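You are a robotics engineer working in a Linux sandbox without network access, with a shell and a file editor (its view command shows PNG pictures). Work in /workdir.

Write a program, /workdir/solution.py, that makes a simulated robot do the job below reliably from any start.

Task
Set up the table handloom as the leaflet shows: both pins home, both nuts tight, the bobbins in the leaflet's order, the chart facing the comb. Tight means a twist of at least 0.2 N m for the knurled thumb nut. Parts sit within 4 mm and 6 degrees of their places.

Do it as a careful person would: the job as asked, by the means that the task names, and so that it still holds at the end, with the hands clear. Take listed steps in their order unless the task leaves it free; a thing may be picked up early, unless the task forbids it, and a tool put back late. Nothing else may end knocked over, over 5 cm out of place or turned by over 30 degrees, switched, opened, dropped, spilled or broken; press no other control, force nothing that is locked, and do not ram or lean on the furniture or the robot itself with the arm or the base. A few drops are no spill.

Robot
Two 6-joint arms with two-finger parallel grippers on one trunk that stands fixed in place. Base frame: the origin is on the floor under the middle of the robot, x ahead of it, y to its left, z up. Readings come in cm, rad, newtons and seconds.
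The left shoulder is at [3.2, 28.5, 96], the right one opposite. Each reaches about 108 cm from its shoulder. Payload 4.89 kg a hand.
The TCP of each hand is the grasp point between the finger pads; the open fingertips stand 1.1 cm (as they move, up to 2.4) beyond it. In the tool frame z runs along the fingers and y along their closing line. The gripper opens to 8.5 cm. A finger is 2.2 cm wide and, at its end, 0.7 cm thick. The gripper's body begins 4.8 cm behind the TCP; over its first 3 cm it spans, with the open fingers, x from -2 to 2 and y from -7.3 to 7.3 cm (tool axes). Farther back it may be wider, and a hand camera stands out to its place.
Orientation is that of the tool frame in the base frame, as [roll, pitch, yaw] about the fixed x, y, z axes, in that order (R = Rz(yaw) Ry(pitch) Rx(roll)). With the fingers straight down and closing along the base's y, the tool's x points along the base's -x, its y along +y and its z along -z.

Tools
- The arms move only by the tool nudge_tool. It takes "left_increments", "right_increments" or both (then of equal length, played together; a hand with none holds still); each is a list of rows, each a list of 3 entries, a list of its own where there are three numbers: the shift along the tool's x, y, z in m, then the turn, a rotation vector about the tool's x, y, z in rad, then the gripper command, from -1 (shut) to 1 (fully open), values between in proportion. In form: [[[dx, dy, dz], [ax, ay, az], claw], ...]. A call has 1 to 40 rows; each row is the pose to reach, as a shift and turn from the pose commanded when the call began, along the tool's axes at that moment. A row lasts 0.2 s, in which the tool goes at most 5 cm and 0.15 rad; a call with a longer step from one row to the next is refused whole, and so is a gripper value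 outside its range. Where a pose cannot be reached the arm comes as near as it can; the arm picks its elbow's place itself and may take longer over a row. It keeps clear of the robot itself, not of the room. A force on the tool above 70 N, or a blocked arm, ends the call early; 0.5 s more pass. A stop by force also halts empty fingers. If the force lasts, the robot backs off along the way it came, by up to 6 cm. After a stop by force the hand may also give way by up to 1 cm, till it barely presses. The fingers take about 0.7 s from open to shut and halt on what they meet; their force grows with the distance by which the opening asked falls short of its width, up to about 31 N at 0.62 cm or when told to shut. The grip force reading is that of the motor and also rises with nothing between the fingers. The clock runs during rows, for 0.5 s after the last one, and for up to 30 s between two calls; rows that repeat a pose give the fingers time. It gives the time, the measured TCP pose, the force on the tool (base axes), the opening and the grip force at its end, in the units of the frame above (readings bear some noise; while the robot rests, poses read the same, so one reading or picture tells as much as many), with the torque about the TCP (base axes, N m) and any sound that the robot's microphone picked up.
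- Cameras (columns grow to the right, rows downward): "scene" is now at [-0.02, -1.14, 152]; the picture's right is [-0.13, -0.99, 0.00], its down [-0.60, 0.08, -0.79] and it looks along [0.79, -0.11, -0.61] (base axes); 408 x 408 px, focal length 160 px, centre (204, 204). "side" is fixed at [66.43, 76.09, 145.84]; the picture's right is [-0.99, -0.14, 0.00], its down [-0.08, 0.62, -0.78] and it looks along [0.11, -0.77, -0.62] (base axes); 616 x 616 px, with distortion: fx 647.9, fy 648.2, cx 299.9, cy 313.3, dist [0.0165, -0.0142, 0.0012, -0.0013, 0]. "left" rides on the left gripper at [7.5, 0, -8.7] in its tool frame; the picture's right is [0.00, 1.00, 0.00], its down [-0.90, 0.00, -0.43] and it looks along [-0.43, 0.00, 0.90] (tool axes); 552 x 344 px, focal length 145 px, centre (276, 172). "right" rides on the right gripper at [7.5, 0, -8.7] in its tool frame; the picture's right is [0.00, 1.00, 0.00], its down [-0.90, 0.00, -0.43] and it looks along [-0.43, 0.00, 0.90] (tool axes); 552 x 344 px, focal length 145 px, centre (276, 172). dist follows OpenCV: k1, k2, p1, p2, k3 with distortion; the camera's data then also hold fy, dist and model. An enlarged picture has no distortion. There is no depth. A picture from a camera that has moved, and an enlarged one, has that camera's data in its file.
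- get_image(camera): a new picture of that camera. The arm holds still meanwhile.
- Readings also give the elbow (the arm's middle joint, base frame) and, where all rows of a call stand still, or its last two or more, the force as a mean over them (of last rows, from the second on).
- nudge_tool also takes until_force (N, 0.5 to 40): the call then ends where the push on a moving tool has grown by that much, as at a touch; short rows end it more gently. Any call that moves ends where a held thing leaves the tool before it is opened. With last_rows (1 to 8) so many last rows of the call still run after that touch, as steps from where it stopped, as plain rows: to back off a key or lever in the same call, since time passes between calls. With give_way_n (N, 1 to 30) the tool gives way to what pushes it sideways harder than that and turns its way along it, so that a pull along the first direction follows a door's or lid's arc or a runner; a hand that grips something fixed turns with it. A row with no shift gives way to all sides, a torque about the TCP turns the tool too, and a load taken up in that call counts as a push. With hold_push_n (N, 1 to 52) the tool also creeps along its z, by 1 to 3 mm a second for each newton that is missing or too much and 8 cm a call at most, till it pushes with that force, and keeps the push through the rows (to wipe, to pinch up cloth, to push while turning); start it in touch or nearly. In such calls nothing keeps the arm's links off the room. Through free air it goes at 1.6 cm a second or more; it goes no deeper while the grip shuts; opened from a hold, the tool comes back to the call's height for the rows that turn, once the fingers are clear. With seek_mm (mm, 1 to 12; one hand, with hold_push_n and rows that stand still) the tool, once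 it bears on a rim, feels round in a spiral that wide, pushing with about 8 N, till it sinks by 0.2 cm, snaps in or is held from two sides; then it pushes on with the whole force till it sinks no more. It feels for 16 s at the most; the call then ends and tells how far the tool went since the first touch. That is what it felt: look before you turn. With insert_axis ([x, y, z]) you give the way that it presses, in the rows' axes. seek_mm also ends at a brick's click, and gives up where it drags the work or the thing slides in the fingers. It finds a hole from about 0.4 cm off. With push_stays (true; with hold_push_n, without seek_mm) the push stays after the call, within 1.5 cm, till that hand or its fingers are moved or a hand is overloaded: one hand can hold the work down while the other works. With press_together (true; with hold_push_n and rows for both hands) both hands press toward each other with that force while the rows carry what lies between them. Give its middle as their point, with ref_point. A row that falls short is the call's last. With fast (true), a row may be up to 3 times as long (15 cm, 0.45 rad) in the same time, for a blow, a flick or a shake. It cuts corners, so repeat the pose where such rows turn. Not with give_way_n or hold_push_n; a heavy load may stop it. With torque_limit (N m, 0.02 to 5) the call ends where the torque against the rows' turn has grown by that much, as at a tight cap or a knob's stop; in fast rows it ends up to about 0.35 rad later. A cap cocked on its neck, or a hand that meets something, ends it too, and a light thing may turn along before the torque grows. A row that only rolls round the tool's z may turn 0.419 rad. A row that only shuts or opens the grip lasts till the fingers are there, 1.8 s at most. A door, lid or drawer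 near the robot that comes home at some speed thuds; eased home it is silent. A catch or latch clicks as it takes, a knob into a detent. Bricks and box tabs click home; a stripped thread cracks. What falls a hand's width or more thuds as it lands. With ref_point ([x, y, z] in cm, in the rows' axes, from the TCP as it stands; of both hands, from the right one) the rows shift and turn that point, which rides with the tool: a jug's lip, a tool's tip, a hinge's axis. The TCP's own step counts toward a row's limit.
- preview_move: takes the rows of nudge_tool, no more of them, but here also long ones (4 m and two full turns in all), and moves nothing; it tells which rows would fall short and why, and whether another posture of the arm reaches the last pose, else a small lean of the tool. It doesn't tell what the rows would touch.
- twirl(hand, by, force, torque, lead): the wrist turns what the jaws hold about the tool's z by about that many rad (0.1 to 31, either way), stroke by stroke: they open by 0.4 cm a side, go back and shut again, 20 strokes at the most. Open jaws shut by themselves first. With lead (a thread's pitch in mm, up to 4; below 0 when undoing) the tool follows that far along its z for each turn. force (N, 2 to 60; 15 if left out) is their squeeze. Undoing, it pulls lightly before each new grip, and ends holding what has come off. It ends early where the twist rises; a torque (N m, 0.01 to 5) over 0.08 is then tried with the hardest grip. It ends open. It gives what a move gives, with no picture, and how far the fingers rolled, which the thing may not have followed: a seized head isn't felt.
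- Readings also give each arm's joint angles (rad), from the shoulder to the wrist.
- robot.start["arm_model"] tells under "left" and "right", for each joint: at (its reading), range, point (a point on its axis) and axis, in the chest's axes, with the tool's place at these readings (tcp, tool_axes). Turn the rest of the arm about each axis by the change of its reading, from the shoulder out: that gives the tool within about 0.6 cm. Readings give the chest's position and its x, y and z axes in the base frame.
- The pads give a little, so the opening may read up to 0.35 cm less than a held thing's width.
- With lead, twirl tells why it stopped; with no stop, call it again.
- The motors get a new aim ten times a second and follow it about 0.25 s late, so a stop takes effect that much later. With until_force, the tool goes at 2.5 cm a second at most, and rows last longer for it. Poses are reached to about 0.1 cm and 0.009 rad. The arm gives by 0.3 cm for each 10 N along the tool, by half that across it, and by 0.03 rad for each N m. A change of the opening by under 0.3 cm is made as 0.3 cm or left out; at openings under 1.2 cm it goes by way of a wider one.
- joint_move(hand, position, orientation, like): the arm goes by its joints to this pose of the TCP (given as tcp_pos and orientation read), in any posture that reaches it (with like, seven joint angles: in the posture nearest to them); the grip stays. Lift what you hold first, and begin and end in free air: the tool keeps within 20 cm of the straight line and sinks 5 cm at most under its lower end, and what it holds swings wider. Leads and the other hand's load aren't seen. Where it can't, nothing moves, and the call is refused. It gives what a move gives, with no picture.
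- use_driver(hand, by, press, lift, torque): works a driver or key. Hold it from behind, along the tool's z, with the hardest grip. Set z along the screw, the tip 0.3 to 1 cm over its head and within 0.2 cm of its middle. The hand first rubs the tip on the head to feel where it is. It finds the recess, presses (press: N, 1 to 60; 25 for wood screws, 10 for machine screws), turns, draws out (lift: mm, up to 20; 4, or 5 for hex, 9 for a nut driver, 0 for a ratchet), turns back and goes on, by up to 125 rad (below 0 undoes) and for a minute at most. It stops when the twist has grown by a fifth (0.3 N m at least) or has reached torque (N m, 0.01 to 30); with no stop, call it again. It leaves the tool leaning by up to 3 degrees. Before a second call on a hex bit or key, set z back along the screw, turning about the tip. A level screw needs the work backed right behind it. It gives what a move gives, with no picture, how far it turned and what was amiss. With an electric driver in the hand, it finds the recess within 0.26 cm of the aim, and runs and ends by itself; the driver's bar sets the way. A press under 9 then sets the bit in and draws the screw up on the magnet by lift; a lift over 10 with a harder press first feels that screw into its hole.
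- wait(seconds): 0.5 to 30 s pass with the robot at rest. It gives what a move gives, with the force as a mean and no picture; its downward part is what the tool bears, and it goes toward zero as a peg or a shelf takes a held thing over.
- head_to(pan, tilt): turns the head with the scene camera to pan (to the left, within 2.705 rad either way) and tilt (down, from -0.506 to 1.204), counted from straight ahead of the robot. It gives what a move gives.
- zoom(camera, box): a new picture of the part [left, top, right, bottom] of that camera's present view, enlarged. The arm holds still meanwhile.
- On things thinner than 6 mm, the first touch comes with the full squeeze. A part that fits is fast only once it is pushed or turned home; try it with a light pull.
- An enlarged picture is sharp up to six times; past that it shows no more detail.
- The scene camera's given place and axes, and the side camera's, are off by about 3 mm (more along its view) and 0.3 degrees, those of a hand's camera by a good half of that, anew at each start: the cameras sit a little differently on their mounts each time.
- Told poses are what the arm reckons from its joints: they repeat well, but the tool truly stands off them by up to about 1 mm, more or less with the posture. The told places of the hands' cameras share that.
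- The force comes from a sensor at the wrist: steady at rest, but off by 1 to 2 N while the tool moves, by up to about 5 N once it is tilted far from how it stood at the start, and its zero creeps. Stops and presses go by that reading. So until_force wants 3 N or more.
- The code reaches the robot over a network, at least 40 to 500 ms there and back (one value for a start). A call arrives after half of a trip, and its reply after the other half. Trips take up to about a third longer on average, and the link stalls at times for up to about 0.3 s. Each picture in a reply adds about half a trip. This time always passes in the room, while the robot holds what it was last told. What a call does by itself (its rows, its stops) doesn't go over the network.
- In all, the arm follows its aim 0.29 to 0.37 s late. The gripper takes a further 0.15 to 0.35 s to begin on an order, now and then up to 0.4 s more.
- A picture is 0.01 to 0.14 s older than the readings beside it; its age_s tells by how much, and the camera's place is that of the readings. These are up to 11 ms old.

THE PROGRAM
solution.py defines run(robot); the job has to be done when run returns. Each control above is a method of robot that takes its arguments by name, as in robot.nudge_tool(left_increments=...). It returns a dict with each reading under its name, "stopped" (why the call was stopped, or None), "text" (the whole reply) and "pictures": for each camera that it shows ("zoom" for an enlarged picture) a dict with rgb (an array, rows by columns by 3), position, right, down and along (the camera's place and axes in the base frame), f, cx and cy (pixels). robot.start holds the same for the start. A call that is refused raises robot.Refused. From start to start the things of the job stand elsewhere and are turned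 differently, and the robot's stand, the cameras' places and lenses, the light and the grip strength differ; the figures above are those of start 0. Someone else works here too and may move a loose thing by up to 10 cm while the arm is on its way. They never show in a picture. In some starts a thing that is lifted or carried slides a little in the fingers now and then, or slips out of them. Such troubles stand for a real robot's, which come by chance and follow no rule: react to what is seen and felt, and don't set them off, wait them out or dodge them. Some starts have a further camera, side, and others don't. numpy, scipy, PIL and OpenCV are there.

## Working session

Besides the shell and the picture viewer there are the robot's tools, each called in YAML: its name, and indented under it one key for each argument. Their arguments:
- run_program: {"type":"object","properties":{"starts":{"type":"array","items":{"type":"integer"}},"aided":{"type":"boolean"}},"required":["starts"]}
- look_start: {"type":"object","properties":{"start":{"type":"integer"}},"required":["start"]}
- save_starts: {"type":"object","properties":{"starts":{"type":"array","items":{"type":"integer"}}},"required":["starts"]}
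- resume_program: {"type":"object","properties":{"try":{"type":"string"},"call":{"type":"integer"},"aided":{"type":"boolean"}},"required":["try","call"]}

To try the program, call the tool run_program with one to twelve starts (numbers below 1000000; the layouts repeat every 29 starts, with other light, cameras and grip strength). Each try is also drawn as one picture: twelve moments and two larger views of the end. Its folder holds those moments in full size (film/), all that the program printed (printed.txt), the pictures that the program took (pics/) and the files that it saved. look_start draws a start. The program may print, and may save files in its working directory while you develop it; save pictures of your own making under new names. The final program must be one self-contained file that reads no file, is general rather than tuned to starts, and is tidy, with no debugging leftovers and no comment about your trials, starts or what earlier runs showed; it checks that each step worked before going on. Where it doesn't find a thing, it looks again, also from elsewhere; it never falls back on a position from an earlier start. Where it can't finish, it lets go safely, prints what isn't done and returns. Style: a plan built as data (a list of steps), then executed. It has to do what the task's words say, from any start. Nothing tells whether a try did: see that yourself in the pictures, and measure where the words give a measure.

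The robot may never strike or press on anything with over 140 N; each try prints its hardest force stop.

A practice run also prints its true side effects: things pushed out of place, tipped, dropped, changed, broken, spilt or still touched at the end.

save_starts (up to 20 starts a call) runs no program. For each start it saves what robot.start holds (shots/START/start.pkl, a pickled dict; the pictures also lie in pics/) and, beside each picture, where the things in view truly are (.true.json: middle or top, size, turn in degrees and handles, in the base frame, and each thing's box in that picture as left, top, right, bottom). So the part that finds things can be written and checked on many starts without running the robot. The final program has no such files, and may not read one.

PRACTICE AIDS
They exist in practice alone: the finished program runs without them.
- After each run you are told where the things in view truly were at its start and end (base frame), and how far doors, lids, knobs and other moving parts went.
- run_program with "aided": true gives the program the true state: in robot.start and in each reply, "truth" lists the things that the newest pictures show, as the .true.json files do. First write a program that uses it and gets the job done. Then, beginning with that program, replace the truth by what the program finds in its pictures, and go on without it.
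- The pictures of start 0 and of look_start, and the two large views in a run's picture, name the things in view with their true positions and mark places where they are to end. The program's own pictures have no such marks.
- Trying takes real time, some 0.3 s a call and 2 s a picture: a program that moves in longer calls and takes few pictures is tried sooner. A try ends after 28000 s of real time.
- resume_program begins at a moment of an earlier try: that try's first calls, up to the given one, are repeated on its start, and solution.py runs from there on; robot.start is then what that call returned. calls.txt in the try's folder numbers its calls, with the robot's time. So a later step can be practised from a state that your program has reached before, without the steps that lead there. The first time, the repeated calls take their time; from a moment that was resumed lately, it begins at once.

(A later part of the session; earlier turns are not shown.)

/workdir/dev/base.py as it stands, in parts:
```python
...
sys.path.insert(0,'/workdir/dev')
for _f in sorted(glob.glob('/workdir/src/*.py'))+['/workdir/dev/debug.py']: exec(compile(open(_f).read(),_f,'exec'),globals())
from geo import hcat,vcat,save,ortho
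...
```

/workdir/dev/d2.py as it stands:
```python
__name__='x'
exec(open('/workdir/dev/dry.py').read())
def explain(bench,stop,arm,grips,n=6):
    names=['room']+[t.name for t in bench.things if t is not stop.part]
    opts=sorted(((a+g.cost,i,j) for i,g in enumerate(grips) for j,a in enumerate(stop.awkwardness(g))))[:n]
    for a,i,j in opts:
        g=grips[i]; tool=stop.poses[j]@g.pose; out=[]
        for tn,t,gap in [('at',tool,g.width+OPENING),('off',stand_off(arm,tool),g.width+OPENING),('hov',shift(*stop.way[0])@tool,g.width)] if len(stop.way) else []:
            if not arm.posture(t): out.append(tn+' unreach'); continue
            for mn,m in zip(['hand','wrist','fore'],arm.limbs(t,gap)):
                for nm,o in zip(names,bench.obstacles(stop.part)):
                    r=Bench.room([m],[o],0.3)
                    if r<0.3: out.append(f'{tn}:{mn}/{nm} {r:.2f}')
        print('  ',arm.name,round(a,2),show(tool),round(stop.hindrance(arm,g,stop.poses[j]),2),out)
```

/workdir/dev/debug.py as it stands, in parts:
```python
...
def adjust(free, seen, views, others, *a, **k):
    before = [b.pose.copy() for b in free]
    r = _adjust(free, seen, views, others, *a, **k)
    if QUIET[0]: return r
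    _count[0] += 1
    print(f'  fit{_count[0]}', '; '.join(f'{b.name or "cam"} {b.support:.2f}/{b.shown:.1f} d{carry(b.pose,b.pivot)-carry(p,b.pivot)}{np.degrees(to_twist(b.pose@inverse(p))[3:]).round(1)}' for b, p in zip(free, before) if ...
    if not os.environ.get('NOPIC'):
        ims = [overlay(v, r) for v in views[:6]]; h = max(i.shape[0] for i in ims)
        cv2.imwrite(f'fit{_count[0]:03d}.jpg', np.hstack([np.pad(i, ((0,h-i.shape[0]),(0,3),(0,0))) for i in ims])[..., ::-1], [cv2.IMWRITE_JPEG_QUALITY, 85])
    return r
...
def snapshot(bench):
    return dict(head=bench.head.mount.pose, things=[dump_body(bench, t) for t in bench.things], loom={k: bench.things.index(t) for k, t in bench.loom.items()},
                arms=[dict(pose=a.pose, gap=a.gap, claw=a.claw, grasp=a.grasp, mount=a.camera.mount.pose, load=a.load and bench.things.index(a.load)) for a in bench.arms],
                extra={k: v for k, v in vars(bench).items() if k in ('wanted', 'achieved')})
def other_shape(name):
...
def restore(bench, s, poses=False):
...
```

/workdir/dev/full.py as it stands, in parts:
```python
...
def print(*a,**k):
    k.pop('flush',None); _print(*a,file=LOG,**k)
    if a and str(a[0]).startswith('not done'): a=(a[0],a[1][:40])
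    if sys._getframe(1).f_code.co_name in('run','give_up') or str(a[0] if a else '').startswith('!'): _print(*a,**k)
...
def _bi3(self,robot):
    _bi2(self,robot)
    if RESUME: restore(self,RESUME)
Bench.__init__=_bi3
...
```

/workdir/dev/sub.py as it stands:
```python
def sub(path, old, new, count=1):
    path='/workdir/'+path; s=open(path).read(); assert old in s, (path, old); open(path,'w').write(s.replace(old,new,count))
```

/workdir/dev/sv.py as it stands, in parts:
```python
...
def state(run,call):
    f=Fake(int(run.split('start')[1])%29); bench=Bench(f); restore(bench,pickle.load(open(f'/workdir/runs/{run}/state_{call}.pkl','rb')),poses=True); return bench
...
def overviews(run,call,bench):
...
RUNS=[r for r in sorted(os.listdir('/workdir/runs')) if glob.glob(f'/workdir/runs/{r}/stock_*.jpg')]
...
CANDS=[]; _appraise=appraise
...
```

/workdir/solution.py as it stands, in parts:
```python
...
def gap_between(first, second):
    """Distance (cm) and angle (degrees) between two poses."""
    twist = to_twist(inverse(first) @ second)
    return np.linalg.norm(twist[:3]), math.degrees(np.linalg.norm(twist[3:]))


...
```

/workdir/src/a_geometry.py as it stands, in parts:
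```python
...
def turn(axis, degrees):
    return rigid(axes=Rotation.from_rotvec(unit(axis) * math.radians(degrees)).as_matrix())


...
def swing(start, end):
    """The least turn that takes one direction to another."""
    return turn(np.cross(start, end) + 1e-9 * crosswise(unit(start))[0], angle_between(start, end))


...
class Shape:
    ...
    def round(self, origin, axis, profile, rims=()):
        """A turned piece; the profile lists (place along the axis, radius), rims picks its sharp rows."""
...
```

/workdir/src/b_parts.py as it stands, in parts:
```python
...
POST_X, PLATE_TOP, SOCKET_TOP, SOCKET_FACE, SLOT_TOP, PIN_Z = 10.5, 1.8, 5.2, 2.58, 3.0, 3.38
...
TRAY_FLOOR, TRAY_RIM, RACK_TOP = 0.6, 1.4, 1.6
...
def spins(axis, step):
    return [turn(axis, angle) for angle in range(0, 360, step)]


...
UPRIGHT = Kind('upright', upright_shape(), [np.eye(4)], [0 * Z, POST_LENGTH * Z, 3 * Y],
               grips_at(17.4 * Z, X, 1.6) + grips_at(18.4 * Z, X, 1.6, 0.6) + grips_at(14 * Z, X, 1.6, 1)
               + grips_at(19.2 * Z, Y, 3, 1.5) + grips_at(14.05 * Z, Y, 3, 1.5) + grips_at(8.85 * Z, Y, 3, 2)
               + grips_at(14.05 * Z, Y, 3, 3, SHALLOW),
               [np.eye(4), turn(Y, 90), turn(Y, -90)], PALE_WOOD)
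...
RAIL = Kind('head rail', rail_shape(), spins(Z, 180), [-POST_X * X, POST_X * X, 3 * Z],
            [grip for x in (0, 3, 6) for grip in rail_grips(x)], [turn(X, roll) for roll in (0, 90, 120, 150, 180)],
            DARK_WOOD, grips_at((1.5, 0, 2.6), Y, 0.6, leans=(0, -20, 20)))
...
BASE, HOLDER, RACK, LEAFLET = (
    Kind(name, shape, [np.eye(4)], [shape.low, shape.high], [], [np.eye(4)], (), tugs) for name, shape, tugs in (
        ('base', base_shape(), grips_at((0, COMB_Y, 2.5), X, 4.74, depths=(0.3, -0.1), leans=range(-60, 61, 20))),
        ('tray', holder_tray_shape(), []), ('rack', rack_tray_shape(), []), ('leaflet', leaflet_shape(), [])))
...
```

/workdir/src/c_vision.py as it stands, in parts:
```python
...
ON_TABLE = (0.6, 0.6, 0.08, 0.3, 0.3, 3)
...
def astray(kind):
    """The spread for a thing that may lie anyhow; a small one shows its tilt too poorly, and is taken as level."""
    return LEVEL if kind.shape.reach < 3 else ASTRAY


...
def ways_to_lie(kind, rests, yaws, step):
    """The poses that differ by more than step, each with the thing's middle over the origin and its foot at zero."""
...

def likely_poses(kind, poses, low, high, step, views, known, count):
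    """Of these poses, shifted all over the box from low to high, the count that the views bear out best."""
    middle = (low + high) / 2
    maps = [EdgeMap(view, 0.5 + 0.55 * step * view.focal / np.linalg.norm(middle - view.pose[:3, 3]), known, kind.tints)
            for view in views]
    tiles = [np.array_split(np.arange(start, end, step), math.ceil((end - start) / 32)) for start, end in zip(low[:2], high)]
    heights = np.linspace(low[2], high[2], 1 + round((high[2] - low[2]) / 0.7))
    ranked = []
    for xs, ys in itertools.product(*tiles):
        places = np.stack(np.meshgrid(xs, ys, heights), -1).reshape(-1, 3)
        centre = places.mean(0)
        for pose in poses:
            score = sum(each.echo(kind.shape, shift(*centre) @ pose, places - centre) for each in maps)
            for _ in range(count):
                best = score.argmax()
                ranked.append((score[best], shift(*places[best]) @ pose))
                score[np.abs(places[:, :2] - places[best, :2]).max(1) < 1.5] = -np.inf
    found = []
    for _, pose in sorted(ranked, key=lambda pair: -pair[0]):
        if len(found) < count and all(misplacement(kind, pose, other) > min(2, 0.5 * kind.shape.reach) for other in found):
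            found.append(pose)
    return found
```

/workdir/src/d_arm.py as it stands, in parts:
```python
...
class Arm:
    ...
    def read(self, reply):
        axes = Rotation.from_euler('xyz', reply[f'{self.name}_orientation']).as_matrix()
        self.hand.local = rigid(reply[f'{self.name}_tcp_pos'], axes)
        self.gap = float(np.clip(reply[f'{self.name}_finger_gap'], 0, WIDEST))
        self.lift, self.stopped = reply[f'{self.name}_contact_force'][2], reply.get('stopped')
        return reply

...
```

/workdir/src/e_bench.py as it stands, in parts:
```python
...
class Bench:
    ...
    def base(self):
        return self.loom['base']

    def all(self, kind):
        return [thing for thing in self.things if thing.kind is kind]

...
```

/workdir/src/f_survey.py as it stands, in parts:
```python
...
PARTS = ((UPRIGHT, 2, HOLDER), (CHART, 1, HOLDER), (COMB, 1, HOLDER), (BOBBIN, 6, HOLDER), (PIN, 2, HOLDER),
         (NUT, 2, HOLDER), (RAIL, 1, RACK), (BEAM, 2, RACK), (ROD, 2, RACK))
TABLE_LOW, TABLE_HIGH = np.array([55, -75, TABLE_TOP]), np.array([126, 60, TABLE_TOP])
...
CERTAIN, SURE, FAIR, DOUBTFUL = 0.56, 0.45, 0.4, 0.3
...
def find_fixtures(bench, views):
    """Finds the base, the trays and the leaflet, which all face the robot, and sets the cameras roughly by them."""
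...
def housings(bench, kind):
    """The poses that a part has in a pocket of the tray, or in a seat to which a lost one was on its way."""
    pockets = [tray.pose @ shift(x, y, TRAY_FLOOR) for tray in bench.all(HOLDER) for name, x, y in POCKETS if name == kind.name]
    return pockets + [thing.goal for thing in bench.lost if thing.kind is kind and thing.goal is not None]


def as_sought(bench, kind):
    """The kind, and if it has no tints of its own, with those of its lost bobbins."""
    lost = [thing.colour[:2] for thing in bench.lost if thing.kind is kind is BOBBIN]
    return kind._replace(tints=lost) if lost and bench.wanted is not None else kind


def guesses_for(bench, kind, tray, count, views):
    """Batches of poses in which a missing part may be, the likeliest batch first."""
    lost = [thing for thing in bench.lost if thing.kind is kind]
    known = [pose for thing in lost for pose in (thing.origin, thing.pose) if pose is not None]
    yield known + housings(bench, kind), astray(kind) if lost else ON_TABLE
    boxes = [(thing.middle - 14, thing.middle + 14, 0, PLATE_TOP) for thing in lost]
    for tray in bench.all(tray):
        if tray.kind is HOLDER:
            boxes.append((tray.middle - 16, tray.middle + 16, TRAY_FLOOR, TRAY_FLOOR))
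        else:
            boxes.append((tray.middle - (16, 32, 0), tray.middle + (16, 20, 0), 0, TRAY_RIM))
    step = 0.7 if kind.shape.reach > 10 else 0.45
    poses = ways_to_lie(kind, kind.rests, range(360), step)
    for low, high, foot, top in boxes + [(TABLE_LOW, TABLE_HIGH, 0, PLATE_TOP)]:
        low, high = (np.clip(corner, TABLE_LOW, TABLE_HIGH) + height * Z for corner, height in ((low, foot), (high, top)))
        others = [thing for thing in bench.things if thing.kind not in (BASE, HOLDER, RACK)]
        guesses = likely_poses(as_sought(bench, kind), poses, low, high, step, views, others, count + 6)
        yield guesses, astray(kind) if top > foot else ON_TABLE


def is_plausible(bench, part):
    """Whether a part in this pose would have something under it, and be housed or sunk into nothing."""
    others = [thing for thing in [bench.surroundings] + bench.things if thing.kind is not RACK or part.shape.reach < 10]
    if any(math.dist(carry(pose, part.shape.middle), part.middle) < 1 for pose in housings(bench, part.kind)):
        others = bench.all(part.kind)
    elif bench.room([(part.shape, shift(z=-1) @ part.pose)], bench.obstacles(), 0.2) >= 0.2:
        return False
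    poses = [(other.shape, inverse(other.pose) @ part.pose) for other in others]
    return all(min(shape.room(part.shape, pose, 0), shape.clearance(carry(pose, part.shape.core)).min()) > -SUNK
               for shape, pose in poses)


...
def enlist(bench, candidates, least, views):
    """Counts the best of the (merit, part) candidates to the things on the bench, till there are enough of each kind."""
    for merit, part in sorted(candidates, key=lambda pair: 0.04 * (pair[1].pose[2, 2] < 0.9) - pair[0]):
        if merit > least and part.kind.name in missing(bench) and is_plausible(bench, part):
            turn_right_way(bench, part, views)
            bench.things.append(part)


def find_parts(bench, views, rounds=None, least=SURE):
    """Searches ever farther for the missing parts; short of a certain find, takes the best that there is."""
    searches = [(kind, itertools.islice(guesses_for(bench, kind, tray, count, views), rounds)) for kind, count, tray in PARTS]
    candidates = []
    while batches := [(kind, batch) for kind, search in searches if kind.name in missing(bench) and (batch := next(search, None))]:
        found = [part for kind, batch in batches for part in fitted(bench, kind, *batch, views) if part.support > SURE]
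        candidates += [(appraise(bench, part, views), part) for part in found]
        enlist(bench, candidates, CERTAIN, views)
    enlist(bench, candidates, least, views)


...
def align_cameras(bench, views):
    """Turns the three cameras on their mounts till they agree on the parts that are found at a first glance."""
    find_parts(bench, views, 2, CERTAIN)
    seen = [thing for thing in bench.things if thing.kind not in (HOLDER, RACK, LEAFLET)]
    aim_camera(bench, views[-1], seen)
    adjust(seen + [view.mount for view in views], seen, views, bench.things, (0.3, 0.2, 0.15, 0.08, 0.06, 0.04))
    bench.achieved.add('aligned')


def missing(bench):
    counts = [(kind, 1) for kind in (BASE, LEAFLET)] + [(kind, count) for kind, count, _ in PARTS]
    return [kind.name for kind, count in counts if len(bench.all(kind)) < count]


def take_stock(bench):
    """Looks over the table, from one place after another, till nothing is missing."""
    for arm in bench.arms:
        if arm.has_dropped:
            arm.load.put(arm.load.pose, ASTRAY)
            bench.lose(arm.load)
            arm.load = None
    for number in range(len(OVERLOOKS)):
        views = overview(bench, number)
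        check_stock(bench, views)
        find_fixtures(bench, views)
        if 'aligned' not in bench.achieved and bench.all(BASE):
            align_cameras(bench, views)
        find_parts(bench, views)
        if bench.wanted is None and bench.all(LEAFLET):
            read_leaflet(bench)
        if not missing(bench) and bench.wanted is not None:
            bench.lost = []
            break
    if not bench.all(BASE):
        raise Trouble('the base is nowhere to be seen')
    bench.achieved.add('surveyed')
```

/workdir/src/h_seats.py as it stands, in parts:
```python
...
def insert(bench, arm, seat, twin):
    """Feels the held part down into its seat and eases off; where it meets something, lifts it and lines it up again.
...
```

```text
truly, at the end (base frame, cm): loom base middle [74.7, 2.1, 76.6], turned -92.0 degrees; locking pin middle [73.5, -8.3, 77.3], turned -92.0 degrees; loom upright middle [75.0, 12.6, 86.9], turned -91.0 degrees; locking pin middle [74.0, 12.6, 77.3], turned -91.0 degrees; loom upright middle [74.4, -8.3, 86.9], turned -92.0 degrees; warp beam middle [75.3, -24.5, 76.7], turned -2.0 degrees; warp beam middle [75.1, -29.5, 76.7], turned -2.0 degrees; head rail middle [75.5, -18.5, 77.4], turned -2.0 degrees; heddle rod middle [80.9, -44.7, 74.9], turned 4.0 degrees; red wool bobbin middle [68.3, 30.6, 76.4], turned -86.0 degrees; blue wool bobbin middle [68.5, 26.2, 76.4], turned -86.0 degrees; yellow wool bobbin middle [67.7, 39.4, 76.4], turned -86.0 degrees; cream wool bobbin middle [67.4, 43.8, 76.4], turned -86.0 degrees; green wool bobbin middle [68.8, 21.8, 76.4], turned -86.0 degrees; black wool bobbin middle [68.0, 35.0, 76.4], turned -86.0 degrees; carpet chart middle [75.4, 39.3, 79.6], turned -86.0 degrees
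_for_end
    adjust([copy], [copy], views, others)
    ~~~~~~^^^^^^^^^^^^^^^^^^^^^^^^^^^^^^^
  File "solution.py", line 2210, in adjust
    return _adjust2(free, seen, views, others, *a, **k)
  File "solution.py", line 2131, in adjust
    ims = [overlay(v, r) for v in views[:6]]; h = max(i.shape[0] for i in ims)
                                                  ~~~^^^^^^^^^^^^^^^^^^^^^^^^^
ValueError: max() iterable argument is empty
put the chart in place: max() iterable argument is empty
! lost chart 0.61/5.0 at [75.43 39.28 79.61]
Traceback (most recent call last):
  File "solution.py", line 2270, in act
    try: step.act(bench)
         ~~~~~~~~^^^^^^^
  File "solution.py", line 1913, in install
    arm, pose = fetch(bench, part, goal)
                ~~~~~^^^^^^^^^^^^^^^^^^^
  File "solution.py", line 1728, in fetch
    hold = take_up(bench, part, goal)
  File "solution.py", line 1611, in take_up
    pick(bench, *hold, source)
    ~~~~^^^^^^^^^^^^^^^^^^^^^^
  File "solution.py", line 2242, in pick
    try: _pick(bench,arm,grip,source)
         ~~~~~^^^^^^^^^^^^^^^^^^^^^^^
  File "solution.py", line 1539, in pick
    take_over(arm, part, close_in(bench, arm, grip, source))
                         ~~~~~~~~^^^^^^^^^^^^^^^^^^^^^^^^^^
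  File "solution.py", line 2237, in g
    print(f' > {name} t{NOW[0]}',*[x.name for x in a if isinstance(x,(Arm,Body,Seat))]); return f(*a,**k)
                                                                                                ~^^^^^^^^
  File "solution.py", line 1494, in close_in
    if turn_right_way(bench, part, views):
       ~~~~~~~~~~~~~~^^^^^^^^^^^^^^^^^^^^
  File "solution.py", line 1350, in turn_right_way
    if part.kind is CHART and (flip := end_for_end(bench, part, views)) is not None:
                                       ~~~~~~~~~~~^^^^^^^^^^^^^^^^^^^^
  File "solution.py", line 1335, in end_for_end
    adjust([copy], [copy], views, others)
    ~~~~~~^^^^^^^^^^^^^^^^^^^^^^^^^^^^^^^
  File "solution.py", line 2210, in adjust
    return _adjust2(free, seen, views, others, *a, **k)
  File "solution.py", line 2131, in adjust
    ims = [overlay(v, r) for v in views[:6]]; h = max(i.shape[0] for i in ims)
                                                  ~~~^^^^^^^^^^^^^^^^^^^^^^^^^
ValueError: max() iterable argument is empty
put the chart in place: max() iterable argument is empty
! lost chart 0.67/5.2 at [75.28 39.24 79.73]
not done: put the chart in place; put the lower be
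end call 301 t509.1 cpu346

start 431: the program ran to its end; ended at 400 s after 300 calls; force stops 0; side effects: none; picture: runs/033_start431/film.png
truly, at the start (base frame, cm): loom base middle [80.5, -2.0, 76.6], turned -90.0 degrees; locking pin middle [67.2, 34.8, 75.4], turned -3.0 degrees; loom upright middle [89.0, 22.6, 85.7], turned -93.0 degrees; locking pin middle [66.4, 21.3, 75.4], turned -3.0 degrees; loom upright middle [89.7, 35.6, 85.7], turned -93.0 degrees; warp beam middle [78.5, -29.5, 76.7], turned 8.0 degrees; warp beam middle [79.2, -34.5, 76.7], turned 8.0 degrees; head rail middle [77.2, -20.4, 77.3], turned 2.0 degrees; heddle rod middle [85.5, -49.0, 74.9], turned 176.0 degrees; red wool bobbin middle [73.0, 25.8, 76.4], turned -93.0 degrees; blue wool bobbin middle [72.7, 21.4, 76.4], turned -93.0 degrees; yellow wool bobbin middle [73.5, 34.6, 76.4], turned -93.0 degrees; cream wool bobbin middle [73.7, 39.0, 76.4], turned -93.0 degrees; green wool bobbin middle [72.5, 17.0, 76.4], turned -93.0 degrees; black wool bobbin middle [73.2, 30.2, 76.4], turned -93.0 degrees; carpet chart middle [81.1, 33.6, 79.6], turned -93.0 degrees
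truly, at the end (base frame, cm): loom base middle [80.7, -2.0, 76.6], turned -90.0 degrees; locking pin middle [79.7, -12.5, 77.3], turned -91.0 degrees; loom upright middle [80.7, 8.4, 86.9], turned -90.0 degrees; locking pin middle [79.8, 8.5, 77.3], turned -90.0 degrees; loom upright middle [80.6, -12.5, 86.9], turned -90.0 degrees; warp beam middle [78.5, -29.5, 76.7], turned 8.0 degrees; warp beam middle [79.2, -34.5, 76.7], turned 8.0 degrees; head rail middle [77.2, -20.4, 77.3], turned 2.0 degrees; heddle rod middle [85.5, -49.0, 74.9], turned 176.0 degrees; red wool bobbin middle [73.0, 25.8, 76.4], turned -93.0 degrees; blue wool bobbin middle [72.7, 21.4, 76.4], turned -93.0 degrees; yellow wool bobbin middle [73.5, 34.6, 76.4], turned -93.0 degrees; cream wool bobbin middle [73.7, 39.0, 76.4], turned -93.0 degrees; green wool bobbin middle [72.5, 17.0, 76.4], turned -93.0 degrees; black wool bobbin middle [73.2, 30.2, 76.4], turned -93.0 degrees; carpet chart middle [81.1, 33.6, 79.6], turned -93.0 degrees
d_for_end
    adjust([copy], [copy], views, others)
    ~~~~~~^^^^^^^^^^^^^^^^^^^^^^^^^^^^^^^
  File "solution.py", line 2210, in adjust
    return _adjust2(free, seen, views, others, *a, **k)
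  File "solution.py", line 2131, in adjust
    ims = [overlay(v, r) for v in views[:6]]; h = max(i.shape[0] for i in ims)
                                                  ~~~^^^^^^^^^^^^^^^^^^^^^^^^^
ValueError: max() iterable argument is empty
put the chart in place: max() iterable argument is empty
! lost chart 0.57/5.9 at [81.2  34.14 79.78]
Traceback (most recent call last):
  File "solution.py", line 2270, in act
    try: step.act(bench)
         ~~~~~~~~^^^^^^^
  File "solution.py", line 1913, in install
    arm, pose = fetch(bench, part, goal)
                ~~~~~^^^^^^^^^^^^^^^^^^^
  File "solution.py", line 1728, in fetch
    hold = take_up(bench, part, goal)
  File "solution.py", line 1611, in take_up
    pick(bench, *hold, source)
    ~~~~^^^^^^^^^^^^^^^^^^^^^^
  File "solution.py", line 2242, in pick
    try: _pick(bench,arm,grip,source)
         ~~~~~^^^^^^^^^^^^^^^^^^^^^^^
  File "solution.py", line 1539, in pick
    take_over(arm, part, close_in(bench, arm, grip, source))
                         ~~~~~~~~^^^^^^^^^^^^^^^^^^^^^^^^^^
  File "solution.py", line 2237, in g
    print(f' > {name} t{NOW[0]}',*[x.name for x in a if isinstance(x,(Arm,Body,Seat))]); return f(*a,**k)
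                                                                                                ~^^^^^^^^
  File "solution.py", line 1494, in close_in
    if turn_right_way(bench, part, views):
       ~~~~~~~~~~~~~~^^^^^^^^^^^^^^^^^^^^
  File "solution.py", line 1350, in turn_right_way
    if part.kind is CHART and (flip := end_for_end(bench, part, views)) is not None:
                                       ~~~~~~~~~~~^^^^^^^^^^^^^^^^^^^^
  File "solution.py", line 1335, in end_for_end
    adjust([copy], [copy], views, others)
    ~~~~~~^^^^^^^^^^^^^^^^^^^^^^^^^^^^^^^
  File "solution.py", line 2210, in adjust
    return _adjust2(free, seen, views, others, *a, **k)
  File "solution.py", line 2131, in adjust
    ims = [overlay(v, r) for v in views[:6]]; h = max(i.shape[0] for i in ims)
                                                  ~~~^^^^^^^^^^^^^^^^^^^^^^^^^
ValueError: max() iterable argument is empty
put the chart in place: max() iterable argument is empty
! lost chart 0.63/6.0 at [81.29 33.65 79.7 ]
not done: put the chart in place; put the lower be
end call 300 t399.5 cpu82
```

```bash
cd /workdir && sed -i 's/    if QUIET\[0\]: return r$/    if QUIET[0] or not views: return r/' dev/debug.py && grep -n "not views" dev/debug.py && ls runs/033_start42[245]/stock* | tr '\n' ' ' | sed 's#runs/033_start##g' && python3 -c "
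import cv2,numpy as np,glob
ims=[]
for r,c in (('422',0),('424',0),('425',0)):
    f=sorted(glob.glob(f'runs/033_start{r}/film/*.png'))[-1]; i=cv2.imread(f); print(i.shape); ims.append(i)
cv2.imwrite('/tmp/a.png',np.hstack(ims))"
```

```text
21:    if QUIET[0] or not views: return r
422/stock_152.jpg 422/stock_180.jpg 422/stock_208.jpg 422/stock_236.jpg 422/stock_280.jpg 422/stock_308.jpg 422/stock_6.jpg 424/stock_144.jpg 424/stock_262.jpg 424/stock_306.jpg 424/stock_350.jpg 424/stock_38.jpg 424/stock_394.jpg 424/stock_438.jpg 424/stock_482.jpg 424/stock_6.jpg 425/stock_133.jpg 425/stock_189.jpg 425/stock_245.jpg 425/stock_301.jpg 425/stock_357.jpg 425/stock_413.jpg 425/stock_52.jpg 425/stock_6.jpg (400, 640, 3)
(400, 640, 3)
(400, 640, 3)
```

View /workdir/runs/033_start422/stock_152.jpg

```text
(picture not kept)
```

```bash
cd /workdir && python3 -c "
import cv2,numpy as np,glob
a=cv2.imread('runs/033_start424/stock_262.jpg'); b=cv2.imread('runs/033_start425/stock_133.jpg')
def parts(a): return np.hstack([a[100:690,200:900], cv2.resize(a[1500:1795,100:500],None,fx=2,fy=2,interpolation=cv2.INTER_CUBIC)])
cv2.imwrite('/tmp/a.png',np.vstack([parts(a),parts(b)]))"
```

```text
Traceback (most recent call last):
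  File "<string>", line 5, in <module>
    cv2.imwrite('/tmp/a.png',np.vstack([parts(a),parts(b)]))
                                        ~~~~~^^^
  File "<string>", line 4, in parts
    def parts(a): return np.hstack([a[100:690,200:900], cv2.resize(a[1500:1795,100:500],None,fx=2,fy=2,interpolation=cv2.INTER_CUBIC)])
                         ~~~~~~~~~^^^^^^^^^^^^^^^^^^^^^^^^^^^^^^^^^^^^^^^^^^^^^^^^^^^^^^^^^^^^^^^^^^^^^^^^^^^^^^^^^^^^^^^^^^^^^^^^^^^^^
ValueError: all the input array dimensions except for the concatenation axis must match exactly, but along dimension 0, the array at index 0 has size 590 and the array at index 1 has size 580
```

View /tmp/a.png

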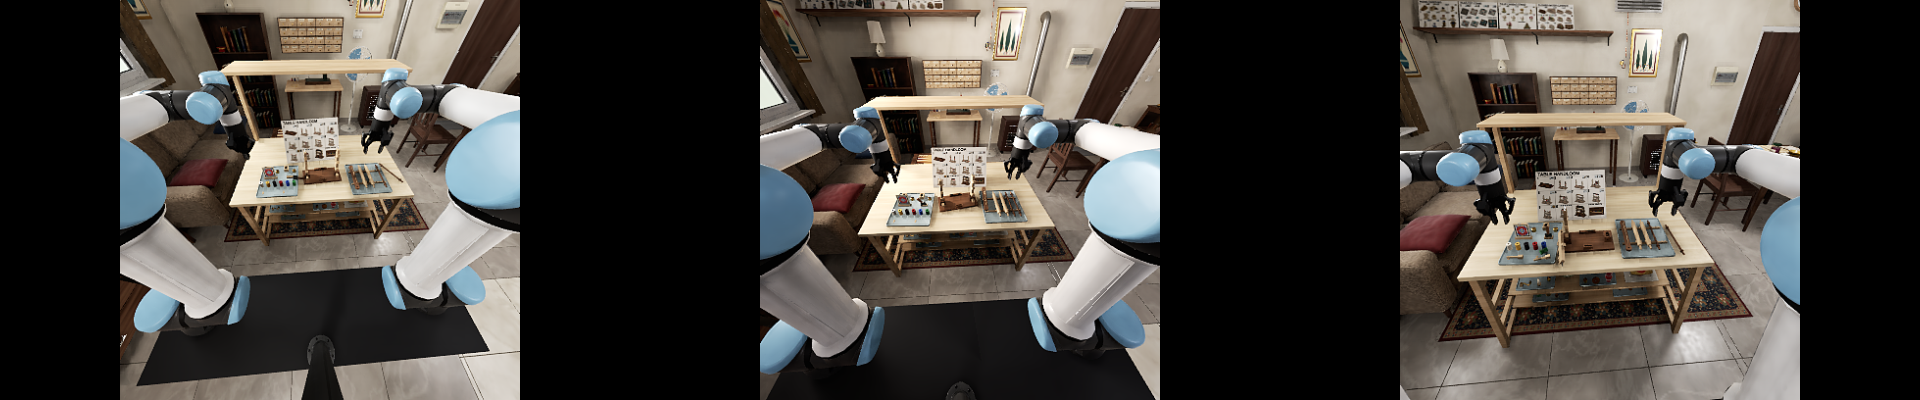

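```bash
cd /workdir && python3 -c "
import cv2,numpy as np,glob
a=cv2.imread('runs/033_start424/stock_262.jpg'); b=cv2.imread('runs/033_start425/stock_133.jpg')
def parts(a): h=a[-410:]; return np.hstack([a[100:680,200:900], cv2.resize(h[110:400,100:500],None,fx=2,fy=2,interpolation=cv2.INTER_CUBIC)])
cv2.imwrite('/tmp/a.png',np.vstack([parts(a),parts(b)]))"
```

```text
(no output)
```

View /tmp/a.png

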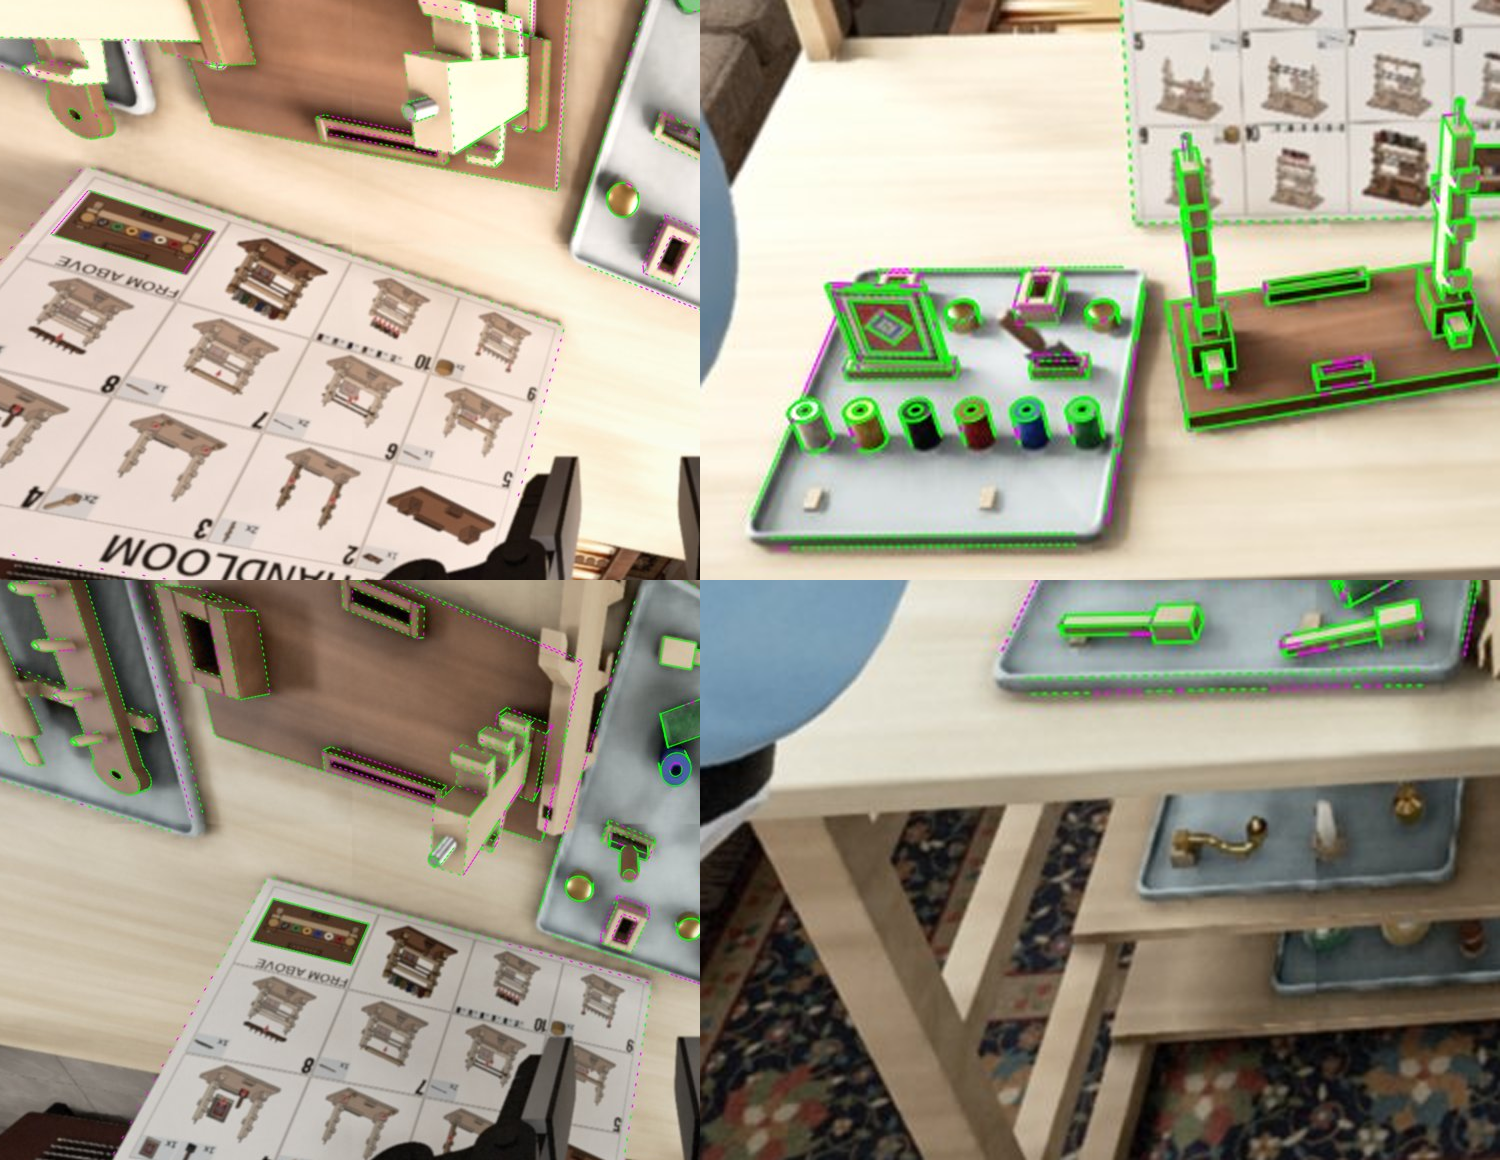

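```bash
cd /workdir && cat > /tmp/e.py <<'E'
import sys; sys.path.insert(0,'dev')
from sub import sub
sub('src/c_vision.py','''def likely_poses(''','''def ways_to_sprawl(kind, step):
    """As ways_to_lie, but for a thing that has come down on others: rolled anyhow round its length, and sloping."""
    lying = swing(np.eye(3)[np.argmax(kind.shape.high - kind.shape.low)], X)
    steepest, slope = 30 if kind in (UPRIGHT, RAIL) else 80, min(20, math.degrees(step / kind.shape.reach))
    slopes = sorted(np.arange(-(steepest // slope), steepest / slope) * slope, key=abs)
    rests = ways_to_lie(kind, [turn(Y, pitch) @ roll @ lying for pitch in slopes for roll in spins(X, 30)], [0], step / 2)
    return [pose for rest in rests for pose in ways_to_lie(kind, [rest], range(0, 360, 2), step)]


def likely_poses(''')
s=open('src/f_survey.py').read()
a=s.index('def guesses_for'); b=s.index('def is_plausible')
s=s[:a]+'''def guesses_for(bench, kind, tray, count, views):
    """Batches of poses in which a missing part may be, the likeliest batch first."""
    def search(poses, step, low, high, foot, top):
        low, high = (np.clip(corner, TABLE_LOW, TABLE_HIGH) + height * Z for corner, height in ((low, foot), (high, top)))
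        others = [thing for thing in bench.things if thing.kind not in (BASE, HOLDER, RACK)]
        guesses = likely_poses(as_sought(bench, kind), poses, low, high, step, views, others, count + 6 + len(poses) // 200)
        return guesses, astray(kind) if top > foot else ON_TABLE

    lost = [thing for thing in bench.lost if thing.kind is kind]
    known = [pose for thing in lost for pose in (thing.origin, thing.pose) if pose is not None]
    yield known + housings(bench, kind), astray(kind) if lost else ON_TABLE
    step = 0.7 if kind.shape.reach > 10 else 0.45
    poses = ways_to_lie(kind, kind.rests, range(360), step)
    for thing in lost:
        yield search(poses, step, thing.middle - 14, thing.middle + 14, 0, PLATE_TOP)
    for tray in bench.all(tray):
        if tray.kind is HOLDER:
            yield search(poses, step, tray.middle - 16, tray.middle + 16, TRAY_FLOOR, TRAY_FLOOR)
        else:
            yield search(poses, step, tray.middle - (16, 32, 0), tray.middle + (16, 20, 0), 0, TRAY_RIM)
    yield search(poses, step, TABLE_LOW, TABLE_HIGH, 0, PLATE_TOP)
    for thing in lost[:count]:
        yield search(ways_to_sprawl(kind, 1.5 * step), 1.5 * step, thing.middle - 14, thing.middle + 14, 0, 2.8)


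'''+s[b:]
open('src/f_survey.py','w').write(s)
E
python3 /tmp/e.py; cat > /tmp/t.py <<'E'
exec(open('/workdir/dev/base.py').read())
for k,_,_ in PARTS:
    t=time.time(); print(k.name,len(ways_to_sprawl(k,1.05 if k.shape.reach>10 else .675)),round(time.time()-t,1))
E
OMP_NUM_THREADS=1 python3 /tmp/t.py; mkdir -p v; OMP_NUM_THREADS=1 timeout 560 python3 dev/s9.py 033_start422/152 033_start424/38 2>&1 | cut -c1-190 | tail -40
```

```text
upright 7770 0.6
chart 14292 1.6
comb 3648 0.6
bobbin 96 0.1
pin 410 0.1
nut 238 0.3
head rail 8880 0.9
beam 1368 0.7
rod 1368 0.7
== 033_start422/152 2 overviews
  93s sought ['comb'] left [] 
   + comb s0.77/5.9 [78.3  9.2 77. ] tilt98 [0.17 0.14 0.83] {}
     x comb m0.49 s0.49/5.6 [87.1  2.7 75.5] tilt88 [0.17 0.14 0.91] {'base': -0.85}
     x comb m0.48 s0.48/3.3 [87.2  1.8 75.3] tilt74 [0.17 0.14 0.91] {'table': -0.13, 'base': -0.85}
     x comb m0.48 s0.48/5.7 [87.1  2.6 75.5] tilt89 [0.17 0.14 0.91] {'base': -0.85}
     x comb m0.47 s0.47/6.4 [78.2  6.1 77. ] tilt89 [0.21 0.17 0.85] {'base': -0.48, 'uprig': -0.16, 'pin': -0.49, 'comb': -0.72}
== 033_start424/38 3 overviews
  254s sought ['upright', 'comb', 'nut'] left ['nut'] 
   + upright s0.69/7.9 [80.9 22.9 77. ] tilt90 [0.12 0.14 1.03] {} 
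   + comb s0.50/6.2 [75.8 21.7 79.9] tilt14 [0.22 0.16 0.76] {'tray': -0.22}
  1s sought ['nut'] left [] 
   + nut s0.66/3.6 [82.6 17.7 75.6] tilt0 [0.19 0.34 0.79] {} 
   + nut s0.69/2.4 [83.  30.2 75.7] tilt0 [0.23 0.38 0.81] {'uprig': -0.3}
     x comb m0.47 s0.48/4.9 [82.4 24.8 78.5] tilt159 [0.11 0.16 0.95] {'tray': -0.61, 'uprig': -0.5}
```

```bash
cd /workdir && OMP_NUM_THREADS=1 timeout 570 python3 dev/s9.py 033_start424/262 033_start425/52 2>&1 | cut -c1-190 | tail -40
```

```text
== 033_start424/262 3 overviews
  17s sought ['comb'] left ['comb'] 
  18s sought ['comb'] left ['comb'] 
  16s sought ['comb'] left ['comb'] 
     x comb m0.47 s0.47/6.1 [77.7 33.9 75.3] tilt90 [0.12 0.16 0.86] {'tray': -0.67, 'chart': -0.41}
== 033_start425/52 3 overviews
  141s sought ['upright', 'bobbin'] left [] 
   + bobbin s0.64/7.5 [77.1 21.3 75.6] tilt90 [-0.33  0.27  0.79] {'tray': -0.17} 
   + upright s0.67/7.5 [76.6 12.3 77.8] tilt95 [0.07 0.12 1.01] {}
```

```bash
cd /workdir && cat > /tmp/e.py <<'E'
import sys; sys.path.insert(0,'dev')
from sub import sub
s=open('src/f_survey.py').read()
a=s.index('    for thing in lost:\n        yield search'); b=s.index('def is_plausible')
s=s[:a]+'''    for thing in lost:
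        yield search(poses, step, thing.middle - 14, thing.middle + 14, 0, PLATE_TOP)
    for each in bench.all(tray):
        if tray is HOLDER:
            yield search(poses, step, each.middle - 16, each.middle + 16, TRAY_FLOOR, TRAY_FLOOR)
        else:
            yield search(poses, step, each.middle - (16, 32, 0), each.middle + (16, 20, 0), 0, TRAY_RIM)
    yield search(poses, step, TABLE_LOW, TABLE_HIGH, 0, PLATE_TOP)
    for thing in lost[-count:] or bench.all(tray):
        yield search(ways_to_sprawl(kind, 1.5 * step), 1.5 * step, thing.middle - 14, thing.middle + 14, 0, 2.8)


'''+s[b:]
open('src/f_survey.py','w').write(s)
E
python3 /tmp/e.py; cat > dev/c3.py <<'E'
exec(open('/workdir/dev/sv.py').read())
from multiprocessing import Pool
def job(r):
    b=state(r,6); ov=overviews(r,6,b); CANDS.clear()
    views=ov[0]; t0=time.process_time(); find_fixtures(b,views); align_cameras(b,views); CANDS.clear(); find_parts(b,views,4)
    return f'{r[-3:]} {time.process_time()-t0:.0f}s {missing(b) or ""} '+' '.join(f'{t.name[:3]}{m*100:.0f}' for m,t in CANDS if t in b.things)
with Pool(2) as p:
    print(*p.map(job,[r for r in RUNS if r[:3] in('031','032','033')],1),sep=' | ')
E
OMP_NUM_THREADS=1 timeout 570 python3 dev/c3.py
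```

```text
400 27s  bob72 bob67 | 401 25s   | 402 25s   | 403 25s   | 404 26s   | 405 27s  bea68 | 406 25s  bob70 bob67 | 407 41s  bea55 | 408 26s  bob71 | 409 26s   | 410 28s  pin76 | 411 28s   | 412 26s   | 413 37s  upr71 upr66 bob81 bob78 pin70 nut75 hea74 | 414 26s   | 415 26s   | 416 27s  pin72 | 417 29s   | 418 26s   | 419 26s   | 420 28s  pin77 | 421 27s   | 422 27s  rod73 | 423 27s  bob67 | 424 26s   | 425 26s   | 426 26s   | 427 26s   | 428 26s  bob69 | 429 26s   | 430 26s   | 431 28s  
```

```bash
cd /workdir && OMP_NUM_THREADS=1 timeout 570 python3 dev/s9.py 033_start424/262 2>&1 | cut -c1-190 | tail; cat dev/d3.py; cat dev/fake.py | head -60
```

```text
== 033_start424/262 3 overviews
  79s sought ['comb'] left [] 
   + comb s0.68/6.9 [76.1 22.6 79. ] tilt27 [0.25 0.18 0.76] {'tray': -0.22}
# dry run from a saved state: d3.py run call
__name__='x'
exec(open('/workdir/dev/d2.py').read())
_pick=pick
def pick(bench,arm,grip,source):
    print(f'  pick {source.part.name} {arm.name} w{grip.width} cost{grip.cost:.1f} open{source.opening} {show(source.best(arm,grip)[1]@grip.pose)}',flush=True); _pick(bench,arm,grip,source)
def load_state(run,call):
    f=Fake(int(run.split('start')[1])%29); bench=Bench(f); restore(bench,pickle.load(open(f'/workdir/runs/{run}/state_{call}.pkl','rb')),poses=True)
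    f.width=lambda h:bench.arms[h=='right'].grasp
    for a in bench.arms: f.r[a.name+'_tcp_pos']=a.pose[:3,3]; f.r[a.name+'_orientation']=Rotation.from_matrix(a.pose[:3,:3]).as_euler('xyz'); f.r[a.name+'_finger_gap']=a.gap
    bench.achieved.add('surveyed'); return bench
def steps(bench,n=1):
    for step in undone(bench)[:n]:
        t=time.process_time()
        try: step.act(bench); print('\n ok',step.name,round(time.process_time()-t))
        except Trouble as e: print('\n TROUBLE',step.name,e,round(time.process_time()-t)); return False
    return True
if len(sys.argv)>2 and 'start' in sys.argv[1]: steps(load_state(sys.argv[1],int(sys.argv[2])),int(sys.argv[3]) if len(sys.argv)>3 else 1)
# kinematic dry run without pictures
import numpy as np,pickle
from scipy.spatial.transform import Rotation
class Fake:
    class Refused(Exception): pass
    def __init__(s,start): s.start=pickle.load(open(f'/workdir/shots/{start}/start.pkl','rb')); s.r=dict(s.start); s.r['stopped']=None; s.r['text']=''; s.tw=0; s.width=lambda h:0
    def twirl(s,hand,by,**k):
        s.tw+=by; t=s.tw>39; s.r['time_s']+=9
        if s.tw>42: s.tw=0
        s.r[hand+'_finger_gap']=4.0; s.r[hand+'g']=0
        return dict(s.r,stopped='the twist' if t else None,**{'fingers rolled':0.01 if t else by})
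    def nudge_tool(s,**k):
        for h in('left','right'):
            rows=k.get(h+'_increments')
            if not rows: continue
            assert len(rows)<=40
            p=np.zeros(3);q=Rotation.identity()
            for d,a,g in rows:
                assert np.linalg.norm(np.array(d)-p)<=.05 and (Rotation.from_rotvec(a)*q.inv()).magnitude()<=.15 and -1<=g<=1
                p=np.array(d);q=Rotation.from_rotvec(a)
            R=Rotation.from_euler('xyz',s.r[h+'_orientation'])
            s.r[h+'_tcp_pos']=np.array(s.r[h+'_tcp_pos'])+100*R.apply(p); s.r[h+'_orientation']=(R*q).as_euler('xyz')
            key=h+'g'
            if g>-1: s.r[h+'_finger_gap']=(g+1)*4.25
            elif s.r.get(key,1)>-1: s.r[h+'_finger_gap']=s.width(h)
            s.r[key]=g; s.r['time_s']=round(s.r['time_s']+.2*len(rows)+.7,1)
        return dict(s.r)
```

```bash
cd /workdir && cat > /tmp/e.py <<'E'
import sys; sys.path.insert(0,'dev')
from sub import sub
sub('src/f_survey.py','''def find_parts(bench, views, rounds=None, least=SURE):
    """Searches ever farther for the missing parts; short of a certain find, takes the best that there is."""''',
'''def find_parts(bench, views, rounds=None):
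    """Searches ever farther for the missing parts and takes the certain finds; gives all (merit, part) candidates."""''')
sub('src/f_survey.py','''        enlist(bench, candidates, CERTAIN, views)
    enlist(bench, candidates, least, views)
''','''        enlist(bench, candidates, CERTAIN, views)
    return candidates
''')
sub('src/f_survey.py','find_parts(bench, views, 2, CERTAIN)','find_parts(bench, views, 2)')
sub('src/f_survey.py','''    """Looks over the table, from one place after another, till nothing is missing."""''',
'''    """Looks over the table from one place after another till nothing is missing; at last takes less certain finds."""
    candidates = []''')
sub('src/f_survey.py','''        find_parts(bench, views)
        if bench.wanted''','''        candidates += find_parts(bench, views)
        if bench.wanted''')
sub('src/f_survey.py','''            bench.lost = []
            break
''','''            break
    enlist(bench, candidates, SURE, views)
    if not missing(bench):
        bench.lost = []
''')
E
python3 /tmp/e.py; cat dev/upto.py dev/build.py; cat dev/d2.py | head -40
```

```text
def upto(name): del PLAN[next(i for i,s in enumerate(PLAN) if name in s.name)+1:]
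# build.py [extra files...] [-r state.pkl]
import sys,glob,base64
args=sys.argv[1:]; tail=''
if '-r' in args:
    i=args.index('-r'); tail=f"\nimport base64\nRESUME=pickle.loads(base64.b64decode({base64.b64encode(open(args[i+1],'rb').read())!r}))\n"; del args[i:i+2]
open('/workdir/solution.py','w').write(''.join(open(f).read() for f in sorted(glob.glob('/workdir/src/*.py'))+args)+tail)
__name__='x'
exec(open('/workdir/dev/dry.py').read())
def explain(bench,stop,arm,grips,n=6):
    names=['room']+[t.name for t in bench.things if t is not stop.part]
    opts=sorted(((a+g.cost,i,j) for i,g in enumerate(grips) for j,a in enumerate(stop.awkwardness(g))))[:n]
    for a,i,j in opts:
        g=grips[i]; tool=stop.poses[j]@g.pose; out=[]
        for tn,t,gap in [('at',tool,g.width+OPENING),('off',stand_off(arm,tool),g.width+OPENING),('hov',shift(*stop.way[0])@tool,g.width)] if len(stop.way) else []:
            if not arm.posture(t): out.append(tn+' unreach'); continue
            for mn,m in zip(['hand','wrist','fore'],arm.limbs(t,gap)):
                for nm,o in zip(names,bench.obstacles(stop.part)):
                    r=Bench.room([m],[o],0.3)
                    if r<0.3: out.append(f'{tn}:{mn}/{nm} {r:.2f}')
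        print('  ',arm.name,round(a,2),show(tool),round(stop.hindrance(arm,g,stop.poses[j]),2),out)
```

```bash
cd /workdir && cat > dev/build.py <<'E'
# build.py [extra files...] [-r state.pkl]...
import sys,glob,base64
args=sys.argv[1:]; tail=''
while '-r' in args:
    i=args.index('-r'); tail+=f"\nimport base64\nRESUME=(RESUME or [])+[pickle.loads(base64.b64decode({base64.b64encode(open(args[i+1],'rb').read())!r}))]\n"; del args[i:i+2]
open('/workdir/solution.py','w').write(''.join(open(f).read() for f in sorted(glob.glob('/workdir/src/*.py'))+args)+tail)
E
python3 - <<'E'
import sys; sys.path.insert(0,'/workdir/dev')
from sub import sub
sub('/workdir/dev/full.py',"if RESUME: restore(self,RESUME)","if RESUME: restore(self,min(RESUME,key=lambda s:sum(gap_between(a.pose,d['pose'])[0] for a,d in zip(self.arms,s['arms']))))")
sub('/workdir/dev/debug.py',"""extra={k: v for k, v in vars(bench).items() if k in ('wanted', 'achieved')})""","""extra={k: v for k, v in vars(bench).items() if k in ('wanted', 'achieved')})""")
E
cat > dev/x.py <<'E'

_undone=undone; FIRST=[]
def undone(bench):
    steps=_undone(bench); puts=[s for s in steps if s.name.startswith('put')]
    if not FIRST: FIRST.append(len(puts))
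    return steps if len(puts)>FIRST[0]-MORE else []
MORE=1
E
python3 dev/build.py dev/debug.py dev/full.py dev/x.py -r runs/033_start422/state_152.pkl -r runs/033_start424/state_262.pkl -r runs/033_start425/state_52.pkl && python3 -c "
import runpy; runpy.run_path('solution.py')" && echo ok
```

```text
okTraceback (most recent call last):
  File "<stdin>", line 3, in <module>
  File "/workdir/dev/sub.py", line 2, in sub
    path='/workdir/'+path; s=open(path).read(); assert old in s, (path, old); open(path,'w').write(s.replace(old,new,count))
                             ~~~~^^^^^^
FileNotFoundError: [Errno 2] No such file or directory: '/workdir//workdir/dev/full.py'
```

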